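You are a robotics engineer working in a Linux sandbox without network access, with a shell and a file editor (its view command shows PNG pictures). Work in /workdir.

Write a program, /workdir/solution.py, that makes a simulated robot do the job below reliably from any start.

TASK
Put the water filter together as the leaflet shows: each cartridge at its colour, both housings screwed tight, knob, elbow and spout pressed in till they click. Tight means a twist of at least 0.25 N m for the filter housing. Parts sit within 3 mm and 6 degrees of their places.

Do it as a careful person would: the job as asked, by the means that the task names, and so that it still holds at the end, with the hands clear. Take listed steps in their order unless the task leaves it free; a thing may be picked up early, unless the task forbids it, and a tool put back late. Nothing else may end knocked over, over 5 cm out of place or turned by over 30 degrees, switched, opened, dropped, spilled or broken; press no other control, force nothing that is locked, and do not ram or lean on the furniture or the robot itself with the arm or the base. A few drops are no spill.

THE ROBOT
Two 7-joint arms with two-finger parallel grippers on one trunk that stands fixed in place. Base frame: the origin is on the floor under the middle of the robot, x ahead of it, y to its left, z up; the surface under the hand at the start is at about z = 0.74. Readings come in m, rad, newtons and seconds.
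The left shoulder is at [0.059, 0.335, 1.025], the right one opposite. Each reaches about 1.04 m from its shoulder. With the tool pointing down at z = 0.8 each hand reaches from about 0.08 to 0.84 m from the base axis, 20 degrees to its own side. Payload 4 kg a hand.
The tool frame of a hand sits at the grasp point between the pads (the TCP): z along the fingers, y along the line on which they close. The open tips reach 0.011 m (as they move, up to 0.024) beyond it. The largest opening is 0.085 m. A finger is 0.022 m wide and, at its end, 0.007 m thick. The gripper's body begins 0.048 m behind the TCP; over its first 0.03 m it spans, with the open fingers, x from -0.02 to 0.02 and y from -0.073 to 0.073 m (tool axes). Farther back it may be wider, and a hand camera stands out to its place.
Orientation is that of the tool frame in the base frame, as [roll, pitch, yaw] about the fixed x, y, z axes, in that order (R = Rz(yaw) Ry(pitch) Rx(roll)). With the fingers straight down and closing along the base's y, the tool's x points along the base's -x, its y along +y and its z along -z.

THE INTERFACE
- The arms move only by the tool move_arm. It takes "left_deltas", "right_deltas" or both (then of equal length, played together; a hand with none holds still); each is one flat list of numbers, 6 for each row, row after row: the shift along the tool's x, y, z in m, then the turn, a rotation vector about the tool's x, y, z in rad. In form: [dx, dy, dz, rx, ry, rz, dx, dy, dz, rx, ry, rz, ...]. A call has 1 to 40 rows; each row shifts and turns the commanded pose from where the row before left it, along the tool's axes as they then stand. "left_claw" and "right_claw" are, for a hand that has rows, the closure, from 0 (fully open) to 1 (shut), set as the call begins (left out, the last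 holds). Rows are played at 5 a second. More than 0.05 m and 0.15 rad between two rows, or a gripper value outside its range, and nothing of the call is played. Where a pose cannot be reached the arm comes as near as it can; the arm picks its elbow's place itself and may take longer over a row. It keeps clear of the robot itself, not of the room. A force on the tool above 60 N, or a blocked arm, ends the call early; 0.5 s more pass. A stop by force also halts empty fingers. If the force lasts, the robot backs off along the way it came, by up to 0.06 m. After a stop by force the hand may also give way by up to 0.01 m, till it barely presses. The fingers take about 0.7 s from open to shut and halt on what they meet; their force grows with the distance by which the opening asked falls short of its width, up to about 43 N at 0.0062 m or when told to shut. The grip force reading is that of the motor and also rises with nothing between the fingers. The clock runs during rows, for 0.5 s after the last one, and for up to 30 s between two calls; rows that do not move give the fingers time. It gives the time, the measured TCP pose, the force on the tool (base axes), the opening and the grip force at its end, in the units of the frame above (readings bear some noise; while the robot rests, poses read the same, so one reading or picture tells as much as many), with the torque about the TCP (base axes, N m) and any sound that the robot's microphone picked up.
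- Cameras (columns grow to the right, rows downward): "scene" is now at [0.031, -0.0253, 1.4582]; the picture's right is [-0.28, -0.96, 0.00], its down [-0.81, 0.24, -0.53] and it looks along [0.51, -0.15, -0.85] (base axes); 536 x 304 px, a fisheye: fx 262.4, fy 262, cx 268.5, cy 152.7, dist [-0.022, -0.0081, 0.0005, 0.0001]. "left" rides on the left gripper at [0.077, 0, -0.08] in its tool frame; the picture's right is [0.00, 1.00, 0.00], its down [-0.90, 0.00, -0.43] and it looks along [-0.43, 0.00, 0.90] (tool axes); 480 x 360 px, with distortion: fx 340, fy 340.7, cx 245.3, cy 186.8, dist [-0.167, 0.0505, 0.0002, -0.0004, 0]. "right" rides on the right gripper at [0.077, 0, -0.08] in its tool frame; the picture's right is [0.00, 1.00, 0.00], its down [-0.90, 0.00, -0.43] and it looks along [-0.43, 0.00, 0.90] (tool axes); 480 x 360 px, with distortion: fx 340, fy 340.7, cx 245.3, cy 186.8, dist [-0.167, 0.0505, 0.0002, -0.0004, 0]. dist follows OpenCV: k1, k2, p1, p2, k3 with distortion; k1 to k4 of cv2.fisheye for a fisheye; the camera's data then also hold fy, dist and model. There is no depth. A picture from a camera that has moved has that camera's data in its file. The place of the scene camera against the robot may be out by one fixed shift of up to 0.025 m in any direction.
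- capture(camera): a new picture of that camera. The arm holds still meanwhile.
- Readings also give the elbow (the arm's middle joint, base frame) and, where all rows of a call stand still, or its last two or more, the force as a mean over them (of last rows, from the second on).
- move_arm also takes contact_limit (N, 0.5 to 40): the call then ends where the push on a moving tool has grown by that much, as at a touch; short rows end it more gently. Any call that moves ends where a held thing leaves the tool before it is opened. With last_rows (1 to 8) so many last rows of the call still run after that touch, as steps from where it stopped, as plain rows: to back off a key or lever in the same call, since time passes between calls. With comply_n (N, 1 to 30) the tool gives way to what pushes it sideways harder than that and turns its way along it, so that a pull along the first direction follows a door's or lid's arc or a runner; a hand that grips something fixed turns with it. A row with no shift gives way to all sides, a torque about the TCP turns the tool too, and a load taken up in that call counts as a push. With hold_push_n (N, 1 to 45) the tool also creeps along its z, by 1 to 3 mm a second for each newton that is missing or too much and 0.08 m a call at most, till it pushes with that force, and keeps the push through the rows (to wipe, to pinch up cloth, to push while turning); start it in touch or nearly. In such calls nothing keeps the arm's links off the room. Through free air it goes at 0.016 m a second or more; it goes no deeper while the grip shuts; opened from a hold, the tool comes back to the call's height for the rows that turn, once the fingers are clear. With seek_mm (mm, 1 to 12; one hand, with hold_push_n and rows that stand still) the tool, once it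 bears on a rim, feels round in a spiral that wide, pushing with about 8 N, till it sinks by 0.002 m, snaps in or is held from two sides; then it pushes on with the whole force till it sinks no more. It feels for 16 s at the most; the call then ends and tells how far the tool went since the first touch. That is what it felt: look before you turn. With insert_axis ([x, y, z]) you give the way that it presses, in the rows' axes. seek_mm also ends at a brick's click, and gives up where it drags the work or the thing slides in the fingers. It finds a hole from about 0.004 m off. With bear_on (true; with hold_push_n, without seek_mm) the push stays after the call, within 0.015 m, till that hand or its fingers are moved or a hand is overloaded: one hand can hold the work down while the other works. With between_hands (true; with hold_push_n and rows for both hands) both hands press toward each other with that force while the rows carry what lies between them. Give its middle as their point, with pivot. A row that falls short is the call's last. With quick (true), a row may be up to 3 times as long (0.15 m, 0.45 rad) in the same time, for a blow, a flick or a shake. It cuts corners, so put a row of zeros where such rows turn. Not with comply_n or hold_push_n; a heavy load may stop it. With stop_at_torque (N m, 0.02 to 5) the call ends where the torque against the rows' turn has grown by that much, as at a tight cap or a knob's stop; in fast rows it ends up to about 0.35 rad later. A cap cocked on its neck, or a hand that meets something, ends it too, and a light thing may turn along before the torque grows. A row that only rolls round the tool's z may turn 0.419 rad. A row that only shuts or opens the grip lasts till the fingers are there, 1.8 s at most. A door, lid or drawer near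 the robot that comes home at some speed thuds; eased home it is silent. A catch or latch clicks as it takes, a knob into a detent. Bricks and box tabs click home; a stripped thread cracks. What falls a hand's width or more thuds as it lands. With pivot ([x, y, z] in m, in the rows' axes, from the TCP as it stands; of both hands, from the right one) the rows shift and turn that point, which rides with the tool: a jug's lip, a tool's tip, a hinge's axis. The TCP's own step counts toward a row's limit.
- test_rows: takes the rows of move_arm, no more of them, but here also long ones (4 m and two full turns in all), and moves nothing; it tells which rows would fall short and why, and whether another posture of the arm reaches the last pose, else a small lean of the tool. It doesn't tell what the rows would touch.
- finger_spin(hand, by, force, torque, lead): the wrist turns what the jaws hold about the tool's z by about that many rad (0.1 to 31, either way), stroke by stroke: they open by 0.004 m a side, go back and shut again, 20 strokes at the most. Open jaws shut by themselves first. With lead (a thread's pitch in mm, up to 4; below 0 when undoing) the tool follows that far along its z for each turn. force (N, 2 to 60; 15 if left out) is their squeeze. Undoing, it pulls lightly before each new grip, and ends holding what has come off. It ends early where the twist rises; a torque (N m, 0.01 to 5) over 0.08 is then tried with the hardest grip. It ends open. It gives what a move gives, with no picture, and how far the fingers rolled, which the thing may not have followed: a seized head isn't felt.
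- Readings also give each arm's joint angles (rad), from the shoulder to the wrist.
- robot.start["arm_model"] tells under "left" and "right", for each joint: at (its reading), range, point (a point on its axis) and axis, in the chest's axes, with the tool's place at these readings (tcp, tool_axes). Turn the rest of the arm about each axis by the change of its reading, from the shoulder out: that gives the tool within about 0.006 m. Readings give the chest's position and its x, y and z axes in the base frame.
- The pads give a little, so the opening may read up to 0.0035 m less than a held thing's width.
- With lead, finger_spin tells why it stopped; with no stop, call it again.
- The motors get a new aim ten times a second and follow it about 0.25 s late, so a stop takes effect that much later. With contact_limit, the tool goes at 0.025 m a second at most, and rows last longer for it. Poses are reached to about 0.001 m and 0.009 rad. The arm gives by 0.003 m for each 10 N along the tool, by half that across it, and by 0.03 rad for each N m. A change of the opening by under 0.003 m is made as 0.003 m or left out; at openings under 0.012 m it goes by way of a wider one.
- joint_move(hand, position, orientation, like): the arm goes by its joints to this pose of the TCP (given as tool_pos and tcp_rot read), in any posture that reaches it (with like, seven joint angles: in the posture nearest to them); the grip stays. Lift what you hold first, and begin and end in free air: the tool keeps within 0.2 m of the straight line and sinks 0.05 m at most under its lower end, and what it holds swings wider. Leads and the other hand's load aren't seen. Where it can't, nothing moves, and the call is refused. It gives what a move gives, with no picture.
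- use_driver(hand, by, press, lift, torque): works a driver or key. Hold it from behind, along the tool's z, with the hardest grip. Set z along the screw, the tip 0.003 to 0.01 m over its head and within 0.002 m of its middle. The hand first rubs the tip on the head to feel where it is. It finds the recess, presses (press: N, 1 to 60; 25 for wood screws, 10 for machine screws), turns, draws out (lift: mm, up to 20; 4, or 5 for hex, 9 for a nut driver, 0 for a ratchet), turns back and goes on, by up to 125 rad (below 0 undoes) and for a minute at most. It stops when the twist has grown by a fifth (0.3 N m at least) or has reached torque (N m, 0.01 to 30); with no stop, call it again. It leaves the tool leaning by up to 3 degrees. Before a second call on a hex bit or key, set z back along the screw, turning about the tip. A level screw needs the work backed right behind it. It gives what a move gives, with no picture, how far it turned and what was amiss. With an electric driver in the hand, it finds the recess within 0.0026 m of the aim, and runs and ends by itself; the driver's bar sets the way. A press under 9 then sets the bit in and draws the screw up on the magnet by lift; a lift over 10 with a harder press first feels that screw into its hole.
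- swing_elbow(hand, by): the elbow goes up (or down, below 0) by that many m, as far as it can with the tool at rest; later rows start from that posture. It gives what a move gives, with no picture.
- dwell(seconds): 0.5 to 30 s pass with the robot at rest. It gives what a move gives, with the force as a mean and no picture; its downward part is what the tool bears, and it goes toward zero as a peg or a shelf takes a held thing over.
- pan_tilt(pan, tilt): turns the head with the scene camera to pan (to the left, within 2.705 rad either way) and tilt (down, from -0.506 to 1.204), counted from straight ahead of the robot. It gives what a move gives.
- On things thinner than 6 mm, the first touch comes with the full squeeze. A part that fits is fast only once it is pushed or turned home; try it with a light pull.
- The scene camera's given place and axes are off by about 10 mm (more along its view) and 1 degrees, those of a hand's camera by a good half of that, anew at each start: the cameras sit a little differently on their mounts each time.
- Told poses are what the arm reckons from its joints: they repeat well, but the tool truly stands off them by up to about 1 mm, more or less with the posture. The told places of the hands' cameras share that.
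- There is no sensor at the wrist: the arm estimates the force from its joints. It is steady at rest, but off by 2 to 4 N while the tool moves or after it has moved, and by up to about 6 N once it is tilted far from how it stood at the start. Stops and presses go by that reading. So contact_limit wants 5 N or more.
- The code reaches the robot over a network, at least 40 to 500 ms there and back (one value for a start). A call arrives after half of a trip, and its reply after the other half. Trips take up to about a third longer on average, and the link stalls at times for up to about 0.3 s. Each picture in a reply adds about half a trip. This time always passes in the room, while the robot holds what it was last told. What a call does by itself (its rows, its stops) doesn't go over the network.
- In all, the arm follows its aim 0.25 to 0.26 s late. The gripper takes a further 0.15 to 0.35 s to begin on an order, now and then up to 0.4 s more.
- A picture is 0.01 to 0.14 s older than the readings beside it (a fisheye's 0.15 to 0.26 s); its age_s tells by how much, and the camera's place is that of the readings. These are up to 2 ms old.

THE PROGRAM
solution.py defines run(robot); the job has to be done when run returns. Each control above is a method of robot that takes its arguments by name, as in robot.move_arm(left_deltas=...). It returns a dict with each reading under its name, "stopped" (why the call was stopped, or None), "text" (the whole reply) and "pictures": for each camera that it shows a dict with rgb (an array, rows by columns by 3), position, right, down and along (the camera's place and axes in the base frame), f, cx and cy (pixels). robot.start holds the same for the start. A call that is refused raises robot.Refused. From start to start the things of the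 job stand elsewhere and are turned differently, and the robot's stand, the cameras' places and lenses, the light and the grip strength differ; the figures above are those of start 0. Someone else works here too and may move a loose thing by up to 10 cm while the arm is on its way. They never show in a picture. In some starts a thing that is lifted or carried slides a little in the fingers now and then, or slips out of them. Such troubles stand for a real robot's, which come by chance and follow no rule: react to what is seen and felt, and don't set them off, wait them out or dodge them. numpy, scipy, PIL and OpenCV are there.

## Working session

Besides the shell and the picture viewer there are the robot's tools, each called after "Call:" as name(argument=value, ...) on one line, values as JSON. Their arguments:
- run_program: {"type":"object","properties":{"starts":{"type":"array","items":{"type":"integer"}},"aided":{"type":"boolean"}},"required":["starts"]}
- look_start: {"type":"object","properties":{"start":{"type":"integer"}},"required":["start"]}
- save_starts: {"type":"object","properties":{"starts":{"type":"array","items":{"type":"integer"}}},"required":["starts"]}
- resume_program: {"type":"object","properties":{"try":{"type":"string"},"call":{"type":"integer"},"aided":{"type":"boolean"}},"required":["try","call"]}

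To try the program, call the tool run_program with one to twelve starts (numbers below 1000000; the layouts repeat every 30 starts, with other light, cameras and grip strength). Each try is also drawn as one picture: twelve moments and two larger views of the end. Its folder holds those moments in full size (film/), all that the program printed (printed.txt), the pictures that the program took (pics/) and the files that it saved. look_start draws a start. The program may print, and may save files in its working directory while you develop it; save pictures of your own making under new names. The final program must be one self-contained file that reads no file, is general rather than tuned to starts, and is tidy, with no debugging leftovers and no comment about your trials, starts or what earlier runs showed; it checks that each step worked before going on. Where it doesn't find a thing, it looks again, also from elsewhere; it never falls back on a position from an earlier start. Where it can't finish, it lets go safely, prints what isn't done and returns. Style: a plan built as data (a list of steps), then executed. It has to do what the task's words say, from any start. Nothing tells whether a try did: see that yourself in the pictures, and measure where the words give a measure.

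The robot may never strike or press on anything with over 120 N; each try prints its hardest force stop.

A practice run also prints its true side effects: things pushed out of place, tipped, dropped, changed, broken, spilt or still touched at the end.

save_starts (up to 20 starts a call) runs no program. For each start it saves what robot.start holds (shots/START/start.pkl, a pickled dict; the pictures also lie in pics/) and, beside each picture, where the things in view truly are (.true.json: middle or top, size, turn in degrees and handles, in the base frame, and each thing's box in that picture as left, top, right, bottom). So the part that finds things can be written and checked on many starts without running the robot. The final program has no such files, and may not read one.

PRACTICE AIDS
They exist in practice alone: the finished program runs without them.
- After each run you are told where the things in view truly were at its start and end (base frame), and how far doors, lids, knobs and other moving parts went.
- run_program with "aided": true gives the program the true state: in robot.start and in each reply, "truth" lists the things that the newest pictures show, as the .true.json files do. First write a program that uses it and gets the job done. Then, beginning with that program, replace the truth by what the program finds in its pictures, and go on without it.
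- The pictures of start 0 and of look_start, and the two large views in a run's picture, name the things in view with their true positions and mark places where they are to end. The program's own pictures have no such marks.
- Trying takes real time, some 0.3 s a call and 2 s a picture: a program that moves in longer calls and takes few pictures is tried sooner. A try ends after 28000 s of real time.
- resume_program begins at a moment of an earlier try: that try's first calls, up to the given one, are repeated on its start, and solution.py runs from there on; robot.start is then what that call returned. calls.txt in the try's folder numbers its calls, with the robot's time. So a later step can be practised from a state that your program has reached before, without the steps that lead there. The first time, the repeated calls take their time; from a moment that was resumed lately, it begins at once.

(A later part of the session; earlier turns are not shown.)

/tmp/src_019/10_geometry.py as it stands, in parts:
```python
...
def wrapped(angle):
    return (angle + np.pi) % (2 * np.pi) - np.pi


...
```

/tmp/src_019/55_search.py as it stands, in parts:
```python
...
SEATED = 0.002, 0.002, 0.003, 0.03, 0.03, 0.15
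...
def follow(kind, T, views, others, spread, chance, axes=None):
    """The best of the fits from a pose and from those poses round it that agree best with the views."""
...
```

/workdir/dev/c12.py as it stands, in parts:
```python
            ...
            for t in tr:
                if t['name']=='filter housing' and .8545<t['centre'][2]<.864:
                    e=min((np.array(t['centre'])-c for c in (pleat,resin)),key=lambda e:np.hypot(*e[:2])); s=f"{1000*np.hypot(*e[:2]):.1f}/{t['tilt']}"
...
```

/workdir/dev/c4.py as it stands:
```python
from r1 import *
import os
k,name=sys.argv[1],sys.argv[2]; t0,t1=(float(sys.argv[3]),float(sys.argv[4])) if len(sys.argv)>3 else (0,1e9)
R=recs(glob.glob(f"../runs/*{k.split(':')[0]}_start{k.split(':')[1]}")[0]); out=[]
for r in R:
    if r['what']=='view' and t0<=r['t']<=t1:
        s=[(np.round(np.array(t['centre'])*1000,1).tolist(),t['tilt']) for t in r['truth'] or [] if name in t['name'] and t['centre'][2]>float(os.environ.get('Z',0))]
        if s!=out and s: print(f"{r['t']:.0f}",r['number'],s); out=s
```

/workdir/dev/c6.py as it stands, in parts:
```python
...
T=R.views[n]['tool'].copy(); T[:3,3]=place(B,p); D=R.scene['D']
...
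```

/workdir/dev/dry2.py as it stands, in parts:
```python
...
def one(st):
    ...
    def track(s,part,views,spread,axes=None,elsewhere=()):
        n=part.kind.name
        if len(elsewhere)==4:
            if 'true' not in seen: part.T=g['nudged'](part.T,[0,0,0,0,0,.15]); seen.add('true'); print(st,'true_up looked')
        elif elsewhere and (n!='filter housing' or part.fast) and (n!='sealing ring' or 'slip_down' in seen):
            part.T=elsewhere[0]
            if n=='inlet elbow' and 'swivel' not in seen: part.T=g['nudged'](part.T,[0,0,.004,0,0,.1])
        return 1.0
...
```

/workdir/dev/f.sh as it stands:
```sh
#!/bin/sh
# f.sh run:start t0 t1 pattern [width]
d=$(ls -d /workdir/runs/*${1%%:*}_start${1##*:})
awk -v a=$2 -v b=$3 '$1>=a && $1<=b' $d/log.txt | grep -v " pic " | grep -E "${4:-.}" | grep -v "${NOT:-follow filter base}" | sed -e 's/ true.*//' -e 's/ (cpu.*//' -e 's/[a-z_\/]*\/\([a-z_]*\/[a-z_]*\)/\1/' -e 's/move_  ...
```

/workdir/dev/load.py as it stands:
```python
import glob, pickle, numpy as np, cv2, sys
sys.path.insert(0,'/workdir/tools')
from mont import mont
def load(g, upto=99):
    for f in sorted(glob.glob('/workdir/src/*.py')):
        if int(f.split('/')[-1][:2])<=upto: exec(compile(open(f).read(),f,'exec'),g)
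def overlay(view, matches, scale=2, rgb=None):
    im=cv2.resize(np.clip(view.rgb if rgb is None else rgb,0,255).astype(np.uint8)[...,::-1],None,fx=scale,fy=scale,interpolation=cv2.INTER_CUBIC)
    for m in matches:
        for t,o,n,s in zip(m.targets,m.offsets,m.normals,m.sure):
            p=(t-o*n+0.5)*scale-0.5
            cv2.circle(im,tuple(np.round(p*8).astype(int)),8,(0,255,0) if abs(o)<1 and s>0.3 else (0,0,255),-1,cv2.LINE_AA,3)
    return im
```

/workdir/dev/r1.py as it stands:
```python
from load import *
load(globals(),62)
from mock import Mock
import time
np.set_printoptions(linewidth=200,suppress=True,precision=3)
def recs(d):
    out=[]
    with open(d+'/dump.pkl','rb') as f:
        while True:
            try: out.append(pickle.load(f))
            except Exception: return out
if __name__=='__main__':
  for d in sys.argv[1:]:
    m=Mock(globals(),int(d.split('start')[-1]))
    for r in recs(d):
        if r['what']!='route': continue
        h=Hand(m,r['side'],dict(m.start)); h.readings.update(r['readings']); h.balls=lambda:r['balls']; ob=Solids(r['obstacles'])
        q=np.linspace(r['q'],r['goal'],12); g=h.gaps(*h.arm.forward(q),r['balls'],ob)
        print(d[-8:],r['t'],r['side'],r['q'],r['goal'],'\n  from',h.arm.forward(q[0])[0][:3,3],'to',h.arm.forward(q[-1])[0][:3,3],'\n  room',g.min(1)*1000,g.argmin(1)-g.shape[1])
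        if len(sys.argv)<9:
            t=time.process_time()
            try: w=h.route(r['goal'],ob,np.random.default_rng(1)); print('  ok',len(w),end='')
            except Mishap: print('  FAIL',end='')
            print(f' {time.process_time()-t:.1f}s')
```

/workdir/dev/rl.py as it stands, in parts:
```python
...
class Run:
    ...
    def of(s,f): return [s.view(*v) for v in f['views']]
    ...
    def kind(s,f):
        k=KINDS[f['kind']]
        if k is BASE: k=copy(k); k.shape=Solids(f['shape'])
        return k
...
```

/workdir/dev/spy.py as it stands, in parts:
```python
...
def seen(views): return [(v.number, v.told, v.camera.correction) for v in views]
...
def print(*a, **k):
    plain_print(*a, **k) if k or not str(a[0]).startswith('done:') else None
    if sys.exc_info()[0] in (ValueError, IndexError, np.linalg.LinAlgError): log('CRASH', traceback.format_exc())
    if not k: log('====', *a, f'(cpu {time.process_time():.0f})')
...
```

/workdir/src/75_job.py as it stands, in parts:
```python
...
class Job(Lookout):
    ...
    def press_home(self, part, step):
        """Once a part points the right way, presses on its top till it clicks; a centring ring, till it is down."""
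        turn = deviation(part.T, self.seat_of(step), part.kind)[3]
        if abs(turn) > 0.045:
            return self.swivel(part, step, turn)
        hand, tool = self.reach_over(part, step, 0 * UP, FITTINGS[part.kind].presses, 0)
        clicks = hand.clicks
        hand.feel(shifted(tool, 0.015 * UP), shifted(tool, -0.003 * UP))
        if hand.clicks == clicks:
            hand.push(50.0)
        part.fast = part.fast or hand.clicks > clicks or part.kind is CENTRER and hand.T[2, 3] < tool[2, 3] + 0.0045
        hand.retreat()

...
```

```bash
cd /workdir/dev; F='^[0-9.]* # [0-9]*$'; ./f.sh 020:222 1490 1840 . 140 | grep -v "$F" | grep -v "swing\|jaws\|slide\|let_go" | sed -e 's/inlet elbow//' -e 's/ moved.*ERR/ ERR/' | awk '/push/{n++; if(n%12!=1 && !/HEARD/) next} {print}' | head -60
```

```text
1512.4  mg [141, 142] share 0.66 n 50 ERR 1.6 1.4 -0.7 tilt 1.9/1 yaw -0.5
1520.1 # 622 feel R 8 c8 | p -108.3 13.1 121.0 | F -0.1 1.4 1.7 | w 14.5 g43 
1520.1  mg [143, 144] share 0.65 n 35 ERR 1.4 -0.6 -8.9 tilt 5.4/1 yaw 0.5
1525.8 # 625 feel R 2 c8 | p -102.7 11.8 128.6 | F 0.3 1.2 0.3 | w 14.5 g43 
1540.3  mg [146, 147] share 0.40 n 23 ERR -0.3 -2.0 -6.1 tilt 6.5/6 yaw 1.1
1540.3  mg [146, 147] share 0.68 n 40 ERR -0.7 -0.6 -0.1 tilt 12.0/6 yaw 2.0
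1545.5 # 631 feel R 3 c8 | p -110.9 8.6 121.3 | F -0.3 1.9 0.8 | w 14.5 g43 
1545.5  mg [148, 149] share 0.74 n 56 ERR 0.7 0.5 0.0 tilt 8.4/7 yaw -0.7
1551.9 # 634 feel R 2 c8 | p -109.1 13.4 120.7 | F -0.1 0.6 1.3 | w 14.5 g43 
1553.7 # 635 feel R 5 c8 | p -107.0 13.3 103.6 | F -0.9 -3.0 7.7 | w 14.5 g43 
1565.1  inspect [150, 151] share 0.97 n 56 ERR 0.3 -0.6 -0.0 tilt 1.6/0 yaw 0.5
1565.1  inspect [150, 151] share 0.97 n 56 ERR 0.2 -0.5 -0.0 tilt 1.3/0 yaw 0.6
1604.8 # 654 feel R 12 c8 | p -105.4 11.8 102.4 | F -0.5 0.4 1.3 | w 30.7 g0 
1606.4 # 655 swivel/shut R 1 right_claw=1 | p -105.3 11.6 103.0 | F -1.1 1.1 1.0 | w 14.5 g43 
1607.8 # 656 press_home/swivel R 3 | p -104.5 11.9 103.1 | F 0.2 2.4 0.9 | w 14.5 g43 
1612.9  inspect [154, 155] share 0.96 n 67 ERR 0.6 -0.2 1.8 tilt 1.7/0 yaw 2.2
1612.9  inspect [154, 155] share 0.97 n 69 ERR 0.4 -0.2 1.9 tilt 1.0/0 yaw 2.1
1645.1 # 671 feel R 14 c8 | p -105.6 12.2 102.1 | F -1.1 1.0 0.3 | w 30.0 g0 
1646.8 # 672 swivel/shut R 1 right_claw=1 | p -105.1 11.6 102.7 | F 1.1 2.0 0.3 | w 14.5 g43 
1648.2 # 673 press_home/swivel R 3 | p -105.2 11.6 102.7 | F 0.1 0.8 0.7 | w 14.5 g42 
1653.5  inspect [158, 159] share 0.95 n 69 ERR 1.7 0.6 1.4 tilt 3.8/0 yaw -3.2
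1653.5  inspect [158, 159] share 0.92 n 55 ERR 0.7 -0.3 1.0 tilt 0.8/0 yaw -1.9
1676.1 # 685 feel R 13 c8 | p -105.5 11.9 102.0 | F 0.9 2.2 0.8 | w 30.4 g0 
1677.7 # 686 swivel/shut R 1 right_claw=1 | p -105.4 11.9 102.8 | F 1.1 1.8 1.4 | w 14.5 g43 
1679.2 # 687 press_home/swivel R 3 | p -105.5 11.9 102.8 | F 1.5 0.5 2.4 | w 14.5 g43 
1684.4  inspect [162, 163] share 0.93 n 70 ERR 1.2 0.7 1.6 tilt 4.3/0 yaw -3.8
1684.4  inspect [162, 163] share 0.95 n 56 ERR 0.2 -0.5 1.1 tilt 0.3/0 yaw -1.6
1684.4 ==== elbow clicked into the blue port: the  is not home
1690.6  inspect [164, 165] share 0.93 n 56 ERR 0.1 -0.5 1.2 tilt 0.1/0 yaw -1.5
1690.6  inspect [164, 165] share 0.93 n 56 ERR 0.1 -0.5 1.2 tilt 0.3/0 yaw -1.6
1705.0  locate [166] share 0.97 n 31 ERR -0.3 0.4 1.5 tilt 0.1/0 yaw 0.6
1709.2 # 700 feel R 14 c8 | p -104.6 12.8 137.7 | F 0.8 0.0 0.6 | w 38.0 g0 
1709.2  locate [166, 167] share 0.84 n 69 ERR -0.3 0.5 1.8 tilt 0.1/0 yaw 0.7
1712.2 # 702 feel R 7 c8 | p -103.8 12.5 102.6 | F -0.3 2.0 2.5 | w 38.0 g0 
1713.8 # 703 close_in/shut R 1 right_claw=1 | p -103.8 12.2 103.2 | F -0.6 1.6 2.8 | w 14.5 g43 
1715.4 # 704 feel R 4 c12 | p -103.6 12.2 118.4 | F -2.1 2.4 1.3 | w 14.5 g43 
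1747.5  mg [169, 170] share 0.94 n 79 ERR -1.1 0.7 0.9 tilt 1.3/1 yaw -1.3
1754.0 # 717 feel R 8 c8 | p -106.0 12.8 120.1 | F -0.1 1.3 2.2 | w 14.5 g43 
1754.0  mg [171, 172] share 0.45 n 43 ERR 0.2 0.1 -0.9 tilt 2.7/0 yaw 0.3
1754.0  mg [171, 172] share 0.38 n 38 ERR -0.3 -0.5 -1.2 tilt 5.2/0 yaw 0.0
1759.2 # 720 feel R 1 c8 | p -106.0 14.6 122.8 | F 0.7 1.1 0.2 | w 14.5 g44 
1777.4  mg [174, 175] share 0.81 n 61 ERR -0.6 -1.2 -0.4 tilt 2.0/3 yaw 1.3
1782.3 # 728 feel R 1 c8 | p -104.7 11.4 122.1 | F -2.2 1.2 2.4 | w 14.5 g43 
1784.1 # 729 feel R 5 c8 | p -104.7 11.1 105.1 | F -1.6 0.7 8.6 | w 14.5 g43 
1790.6  inspect [176, 177] share 0.98 n 65 ERR 0.2 0.4 1.3 tilt 2.0/0 yaw 2.4
1790.6  inspect [176, 177] share 0.98 n 65 ERR 0.2 0.4 1.3 tilt 2.0/0 yaw 2.4
1813.5 # 742 feel R 14 c8 | p -105.2 11.8 118.1 | F -1.1 0.8 2.9 | w 0.0 g34 STOP 14
1814.5 # 743 press_home/push R 1 | p -105.4 11.7 118.0 | F -1.5 1.3 4.6 | w 0.0 g34 
1826.8 # 755 press_home/push R 1 | p -105.3 11.1 117.4 | F -3.0 0.5 25.6 | w 0.0 g33 
1827.8 # 756 press_home/push R 1 | p -105.6 12.1 116.7 | F -4.9 -0.6 28.0 | w 0.0 g33 HEARD snap
1838.7  inspect [179, 180] share 0.97 n 60 ERR -0.5 0.1 1.6 tilt 1.9/0 yaw 2.8
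1838.7  inspect [179, 180] share 0.97 n 60 ERR -0.5 -0.1 1.5 tilt 0.8/0 yaw 2.4
1838.7 ==== done: elbow clicked into the blue port
```

```bash
cd /workdir/dev; F='^[0-9.]* # [0-9]*$'; ./f.sh 020:212 1393 1520 . 140 | grep -v "$F" | grep -v "swing\|jaws\|slide\|let_go" | sed -e 's/inlet elbow//' -e 's/ moved.*ERR/ ERR/' | head -24; echo; ./f.sh 020:217 590 650 . 140 | grep -v "$F" | grep -v "swing\|jaws\|slide\|let_go" | sed -e 's/filter housing//' | head -8;  echo; ./f.sh 020:217 854 905 . 140 | grep -v "$F" | grep -v "swing\|jaws\|slide\|let_go" | sed -e 's/filter housing//' | head -8; echo; ./f.sh 020:238 380 420 . 140 | grep -v "$F" | grep -v "swing\|jaws\|slide\|let_go" | sed -e 's/centring ring//' | head -12
```

```text
1393.8 valve knob inspect [144, 145] share 0.94 n 83 ERR -0.3 -0.8 -0.6 tilt 1.0/0
1393.8 valve knob inspect [144, 145] share 0.95 n 84 ERR -0.3 -0.8 -0.6 tilt 1.0/0
1393.8 ==== done: knob clicked onto the valve
1415.8  locate [146] share 0.95 n 63 ERR -0.7 -0.9 2.8 tilt 113.2/107 yaw 0.6
1419.6 # 668 feel L 14 c8 | p 136.3 -160.8 60.1 | F -0.7 -1.3 5.0 | w 18.9 g0 
1419.6  locate [146, 147] share 0.91 n 146 ERR -0.4 -0.4 1.2 tilt 113.2/107 yaw 1.2
1422.7 # 670 feel L 8 c8 | p 147.7 -182.3 38.9 | F -0.5 -3.2 7.8 | w 18.9 g0 STOP 8
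1422.7 ==== elbow clicked into the blue port: the left hand met something on its way to the 
1424.5 # 671 recover L 5 | p 115.6 -129.1 114.8 | F 0.7 -2.5 3.9 | w 18.9 g0 
1444.5 find  3 rating 0.59 ERR 0.1 -0.5 -0.2 tilt 106.3/107 yaw -1.9
1460.6  locate [151] share 0.88 n 66 ERR -0.4 -1.9 0.4 tilt 107.8/107 yaw -0.5
1464.2 # 686 feel R 13 c8 | p 142.5 -188.3 67.2 | F -0.5 0.7 -0.5 | w 41.6 g0 
1464.2  locate [151, 152] share 0.83 n 142 ERR -0.1 -0.8 -1.2 tilt 114.0/107 yaw 1.2
1467.2 # 688 feel R 8 c8 | p 147.5 -209.1 60.4 | F -0.2 0.5 -1.0 | w 41.6 g0 STOP 8
1467.2 ==== elbow clicked into the blue port: the right hand met something on its way to the 
1469.0 # 689 recover R 5 | p 115.8 -167.7 121.4 | F -0.5 1.1 -0.5 | w 41.6 g0 
1490.9 find  3 rating 0.59 ERR 0.4 -0.5 -0.4 tilt 106.3/107 yaw -1.3
1504.3  locate [156] share 0.85 n 48 ERR 0.3 -1.0 -0.4 tilt 106.7/107 yaw -0.9
1509.0 # 701 feel L 14 c8 | p 197.6 -207.2 57.5 | F -3.8 -4.3 0.8 | w 65.9 g0 
1509.0  locate [156, 157] share 0.80 n 105 ERR 0.4 -1.1 -0.3 tilt 106.7/107 yaw -0.4
1511.8 # 703 feel L 8 c8 | p 173.2 -211.2 31.5 | F -3.1 -2.5 0.0 | w 65.9 g0 
1513.7 # 704 close_in/shut L 1 left_claw=1 | p 173.5 -211.4 32.2 | F -2.7 -2.2 -0.2 | w 44.5 g44 

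 616.6  mg [81, 82] share 0.75 n 221 moved 4.9 0.3 -0.1 3.7deg ERR 4.5 0.9 -0.7 tilt 0.8/1
 616.6 ==== housing screwed over the pleated cartridge: the  has shifted in the fingers
 636.3  mg [83, 84] share 0.73 n 368 moved -1.9 2.4 -3.6 1.3deg ERR 0.6 0.1 -0.8 tilt 56.7/56
 641.0 # 326 feel R 13 c8 | p -2.4 83.4 277.5 | F -0.9 0.9 -0.7 | w 72.5 g0 
 641.0  mg [85, 86] share 0.71 n 361 moved 0.2 0.0 -0.2 0.1deg ERR 0.7 0.1 -0.9 tilt 56.6/56
 644.5 # 329 feel R 6 c8 | p 19.4 84.6 257.2 | F 0.6 0.3 -0.8 | w 72.5 g0 
 646.6 # 330 close_in/shut R 1 right_claw=1 | p 19.5 84.7 257.2 | F 0.6 -0.7 -0.8 | w 48.0 g45 

 854.7  inspect [101, 102] share 0.76 n 293 moved -0.3 -0.5 -5.9 1.5deg ERR 0.8 0.8 -1.4 tilt 0.5/0
 854.7  inspect [101, 102] share 0.76 n 296 moved 0.3 -0.2 -0.3 0.5deg ERR 0.8 0.8 -1.4 tilt 0.5/0
 854.7 ==== done: housing screwed over the pleated cartridge
 869.9  locate [103] share 0.78 n 168 moved 0.0 -0.4 1.8 0.9deg ERR -0.4 1.5 1.3 tilt 92.1/91
 872.9 # 424 feel L 13 c8 | p 175.5 21.4 112.3 | F -1.2 -0.2 0.9 | w 72.0 g0 STOP 9
 872.9 ==== housing screwed over the resin cartridge: the left hand met something on its way to the 
 873.9 # 425 recover L 2 | p 171.1 13.7 138.5 | F -0.9 0.8 -2.2 | w 72.0 g0 
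 895.9 find  3 rating 0.45 ERR -0.1 1.8 -0.9 tilt 91.9/91

 383.8 # 155 feel L 14 c8 | p -292.7 53.1 68.6 | F 1.9 -0.4 0.0 | w 65.3 g0 
 383.8  locate [54, 55] share 0.87 n 114 moved 0.5 -0.1 0.2 0.1deg ERR 0.5 -0.3 -1.8 tilt 0.1/0
 386.6 # 157 feel L 8 c8 | p -289.1 58.9 33.5 | F 0.8 -1.0 0.3 | w 65.6 g0 
 388.1 # 158 close_in/shut L 1 left_claw=1 | p -289.3 60.1 35.4 | F 1.1 0.1 2.2 | w 41.3 g48 
 396.8  mg [56, 57] share 0.72 n 74 moved 1.0 -1.8 -1.3 0.3deg ERR 1.1 -3.1 -2.7 tilt 0.3/1
 396.8 ====  on the pleated cartridge: the centring ring cannot be made out in the fingers
 408.2  mg [58, 59] share 0.76 n 65 moved -1.0 3.0 4.4 5.2deg ERR -0.8 2.1 2.7 tilt 4.3/1
 413.1 # 169 feel L 9 c8 | p -46.0 12.1 173.7 | F 1.2 -1.4 0.4 | w 41.3 g48 
 413.1  mg [60, 61] share 0.61 n 60 moved 0.1 -1.6 -1.0 4.1deg ERR -0.8 0.6 1.8 tilt 3.3/4
 416.5 # 172 feel L 1 c8 | p -46.2 10.7 175.5 | F 0.9 -0.5 -0.9 | w 41.3 g48 
 416.5  mg [62, 63] share 0.64 n 65 moved 0.1 0.0 -0.6 0.2deg ERR -0.6 0.4 0.9 tilt 0.3/5
 419.9 # 175 feel L 1 c8 | p -46.4 11.0 175.6 | F 0.8 -0.5 -0.9 | w 41.3 g48 
```

```bash
cd /workdir/dev; export OMP_NUM_THREADS=1 OPENBLAS_NUM_THREADS=1; cat c6.py; sed -n 30,47p rl.py
```

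```text
from rl import *
# c6.py run:start word view x y z width : nearest solids to the hand at a logged position
R=Run(sys.argv[1]); w,n=sys.argv[2],int(sys.argv[3]); p=mm(*map(float,sys.argv[4:7])); width=float(sys.argv[7])/1000
f=max([f for f in R.follows if w in f['kind'] and f['views'][-1][0]==n],key=lambda f:f['share'])
B=[g for g in R.follows if g['kind']=='filter base' and g['t']<=f['t']]; B=B[-1]['out'] if B else R.scene['B']
T=R.views[n]['tool'].copy(); T[:3,3]=place(B,p); D=R.scene['D']
print('tool axes in board',np.round(D[:3,:3].T@T[:3,:3],2).T.tolist(),'part',np.round(place(inverse(D),place(f['out'],R.kind(f).middle))*1000,1))
b=hand_balls(width); P=apply(T,b[:,:3]); out=[]
for tag,items in (('o',f['others']),('part',R.kind(f).shape.at(f['out']))):
  for it in items:
    S=Solids([it]); d=S.distance(P,0.06)-b[:,3]; k=d.argmin()
    out.append((round(d[k]*1000,1),tag,np.round(place(inverse(D),S.T[0,:3,3])*1000).tolist(),np.round(S.half[0]*1000).tolist(),'ball',np.round(b[k,:4]*1000).tolist()))
for o in sorted(out)[:4]: print(*o)
        k=KINDS[f['kind']]
        if k is BASE: k=copy(k); k.shape=Solids(f['shape'])
        return k
def err(kind,P,views):
    ts=[t for v in views[-2:] for t in v.truth or [] if t['name']==kind.name]
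    if not ts: return None
    c=place(P,MID.get(kind.name,kind.middle)); t=min(ts[::-1],key=lambda t:round(np.linalg.norm(t['centre']-c),2))
    return np.r_[(c-t['centre'])*1000,np.degrees(angle_between(P[:3,2],UP))-t['tilt']]
def crop(v,kind,T,others,size=400,marks=True,reach=3,pad=.012):
    px=v.project(apply(T,kind.balls[:,:3])); px=np.clip(px,0,np.array(v.camera.shape[::-1])); c=(px.min(0)+px.max(0))/2
    h=np.ptp(px,axis=0).max()/2+(pad+kind.balls[:,3].max())*340/np.linalg.norm(place(T,kind.middle)-v.eye); k=size/2/h
    M=np.array([[k,0,size/2-k*c[0]],[0,k,size/2-k*c[1]]]); im=cv2.warpAffine(np.ascontiguousarray(v.raw[...,::-1]),M,(size,size),flags=cv2.INTER_CUBIC)
    if marks:
        m=Match(v,kind.shape,T,others,reach)
        for t,o,n,s in zip(m.targets,m.offsets,m.normals,m.sure):
            p=(t-o*n/(n@n)-c)*k+size/2; cv2.circle(im,tuple(np.round(p*8).astype(int)),10,(0,255,0) if abs(o)<1.2 and s>0.3 else (0,0,255),-1,cv2.LINE_AA,3)
    cv2.putText(im,str(v.number),(4,16),0,.5,(0,255,255),1)
    return im
```

```bash
cd /workdir/dev; export OMP_NUM_THREADS=1 OPENBLAS_NUM_THREADS=1; python3 c6.py 020:217 housing 103 175.5 21.4 112.3 72; python3 c4.py 020:217 spout 0 900 | tail -4; python3 c4.py 020:217 leaflet 0 1600;  python3 c6.py 020:212 elbow 147 147.7 -182.3 38.9 19; python3 c6.py 020:212 elbow 152 147.5 -209.1 60.4 41.6
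cat > t11.py <<'E'
"""elbow/spout inspect: yaw error by spread"""
from rl import *
def one(d):
    R=Run(d[-12:-9]+':'+d[-3:]); out=[]; seen=set(); ch=np.random.default_rng(0)
    for f in R.follows[::-1]:
        key=f['views'][-1][0]
        if f['kind'] in ('inlet elbow',) and 'inspect' in f['where'] and key not in seen:
            seen.add(key); V=R.of(f); tr=[t for v in V for t in v.truth or [] if t['name']==f['kind']]; tb=[t for v in V for t in v.truth or [] if t['name']=='filter base']
            if not tr or tr[0]['centre'][2]>.815: continue
            row=[]
            for sp in (SEATED,(.002,.002,.003,.012,.012,.15),(.0012,.0012,.002,.006,.006,.1)):
                g=follow(R.kind(f),f['T'],V,f['others'],sp,ch); row+=[np.degrees(wrapped(np.arctan2(g.T[1,0],g.T[0,0])-np.radians(tr[0]['yaw']))),g.share]
            out.append(row+[tr[0]['tilt']])
    return out
from multiprocessing import Pool
A=np.array([r for o in Pool(2).map(one,sorted(glob.glob('../runs/019_start*')+glob.glob('../runs/020_start*'))) for r in o])
print(len(A),'rms',np.sqrt((A**2).mean(0)).round(2),'max',np.abs(A).max(0).round(1),'min share',A.min(0)[[1,3,5]].round(2)); print(A[:,0].round(0).astype(int)); print(A[:,2].round(0).astype(int)); print(A[:,4].round(0).astype(int))
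E
python3 t11.py
```

```text
tool axes in board [[0.48, 0.83, 0.28], [0.86, -0.5, -0.0], [0.14, 0.24, -0.96]] part [173.3  34.2  39.3]
9.6 o [212.0, -35.0, 134.0] [4.0, 4.0, 6.0] ball [0.0, 59.0, -32.0, 9.0]
9.6 o [221.0, -35.0, 133.0] [4.0, 4.0, 6.0] ball [0.0, 59.0, -32.0, 9.0]
11.2 o [203.0, -35.0, 131.0] [4.0, 4.0, 6.0] ball [0.0, 59.0, -32.0, 9.0]
11.6 o [196.0, -35.0, 125.0] [4.0, 4.0, 6.0] ball [-13.0, 40.0, -28.0, 7.0]
506 73 [([672.0, 252.0, 816.0], 6)]
542 76 [([671.0, 252.0, 816.0], 7)]
845 101 [([669.0, 252.0, 816.0], 7)]
881 104 [([670.0, 252.0, 816.0], 7)]
3 1 [([398.0, 36.0, 873.0], 0)]
602 80 [([398.0, 33.0, 873.0], 0)]
tool axes in board [[0.5, -0.48, 0.72], [-0.77, -0.63, 0.11], [0.4, -0.61, -0.68]] part [ 183.3 -172.3   13.6]
-0.6 o [37.0, 34.0, 115.0] [24.0, 24.0, 44.0] ball [0.0, 0.0, -218.0, 48.0]
3.3 o [0.0, -20.0, 11.0] [300.0, 140.0, 0.0] ball [-7.0, -13.0, 21.0, 3.0]
3.7 o [190.0, -115.0, 19.0] [13.0, 13.0, 8.0] ball [-3.0, -18.0, 1.0, 5.0]
3.8 o [0.0, -20.0, 5.0] [300.0, 140.0, 6.0] ball [-7.0, -13.0, 21.0, 3.0]
tool axes in board [[0.45, -0.78, 0.44], [-0.83, -0.55, -0.11], [0.33, -0.31, -0.89]] part [ 182.9 -172.6   11.6]
12.0 o [-255.0, -110.0, 15.0] [28.0, 6.0, 4.0] ball [0.0, 0.0, -307.0, 48.0]
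12.0 o [-170.0, -110.0, 15.0] [28.0, 6.0, 4.0] ball [0.0, 0.0, -307.0, 48.0]
12.0 o [-112.0, 13.0, 51.0] [11.0, 11.0, 8.0] ball [0.0, 0.0, -307.0, 48.0]
12.0 o [-52.0, 21.0, 45.0] [26.0, 26.0, 2.0] ball [0.0, 0.0, -307.0, 48.0]
33 rms [2.21 0.93 2.03 0.93 2.01 0.93 0.  ] max [4.9 1.  4.7 1.  4.1 1.  0. ] min share [0.82 0.82 0.8 ]
[ 1  1 -2 -2  4  1 -5  2  0 -1  4  4  2 -2  2  2 -2 -2 -2  2  1  3 -2 -1
  0 -2  2 -3  0 -1 -2 -1  2]
[ 1  1 -2 -1  3  1 -5  2  0 -1  4  3  2 -2  2  1 -1 -2 -1  2  1  3 -2 -1
  0 -2  2 -3 -1 -1 -2 -1  2]
[ 1  1 -1 -1  3  1 -4  1  0 -1  4  2  2 -1  2  1 -1 -2 -4  2  0  3 -2 -1
  0 -2  2 -3 -1 -1 -2 -1  2]
```

```bash
cd /workdir; wc -l src/*; cat build.sh
```

```text
    10 src/00_head.py
    95 src/10_geometry.py
   167 src/20_solids.py
    51 src/30_things.py
    93 src/35_kinds.py
    89 src/40_arm.py
   212 src/50_view.py
   171 src/55_search.py
   217 src/57_scene.py
   262 src/60_motion.py
   221 src/62_grips.py
   181 src/70_lookout.py
   422 src/75_job.py
    41 src/80_plan.py
  2232 total
#!/bin/sh
cd /workdir
if [ -n "$1" ]; then cat src/*.py dev/spy.py $2 > solution.py; else cat src/*.py > solution.py; fi
python3 -c "import ast;ast.parse(open('solution.py').read())" && wc -l solution.py
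```

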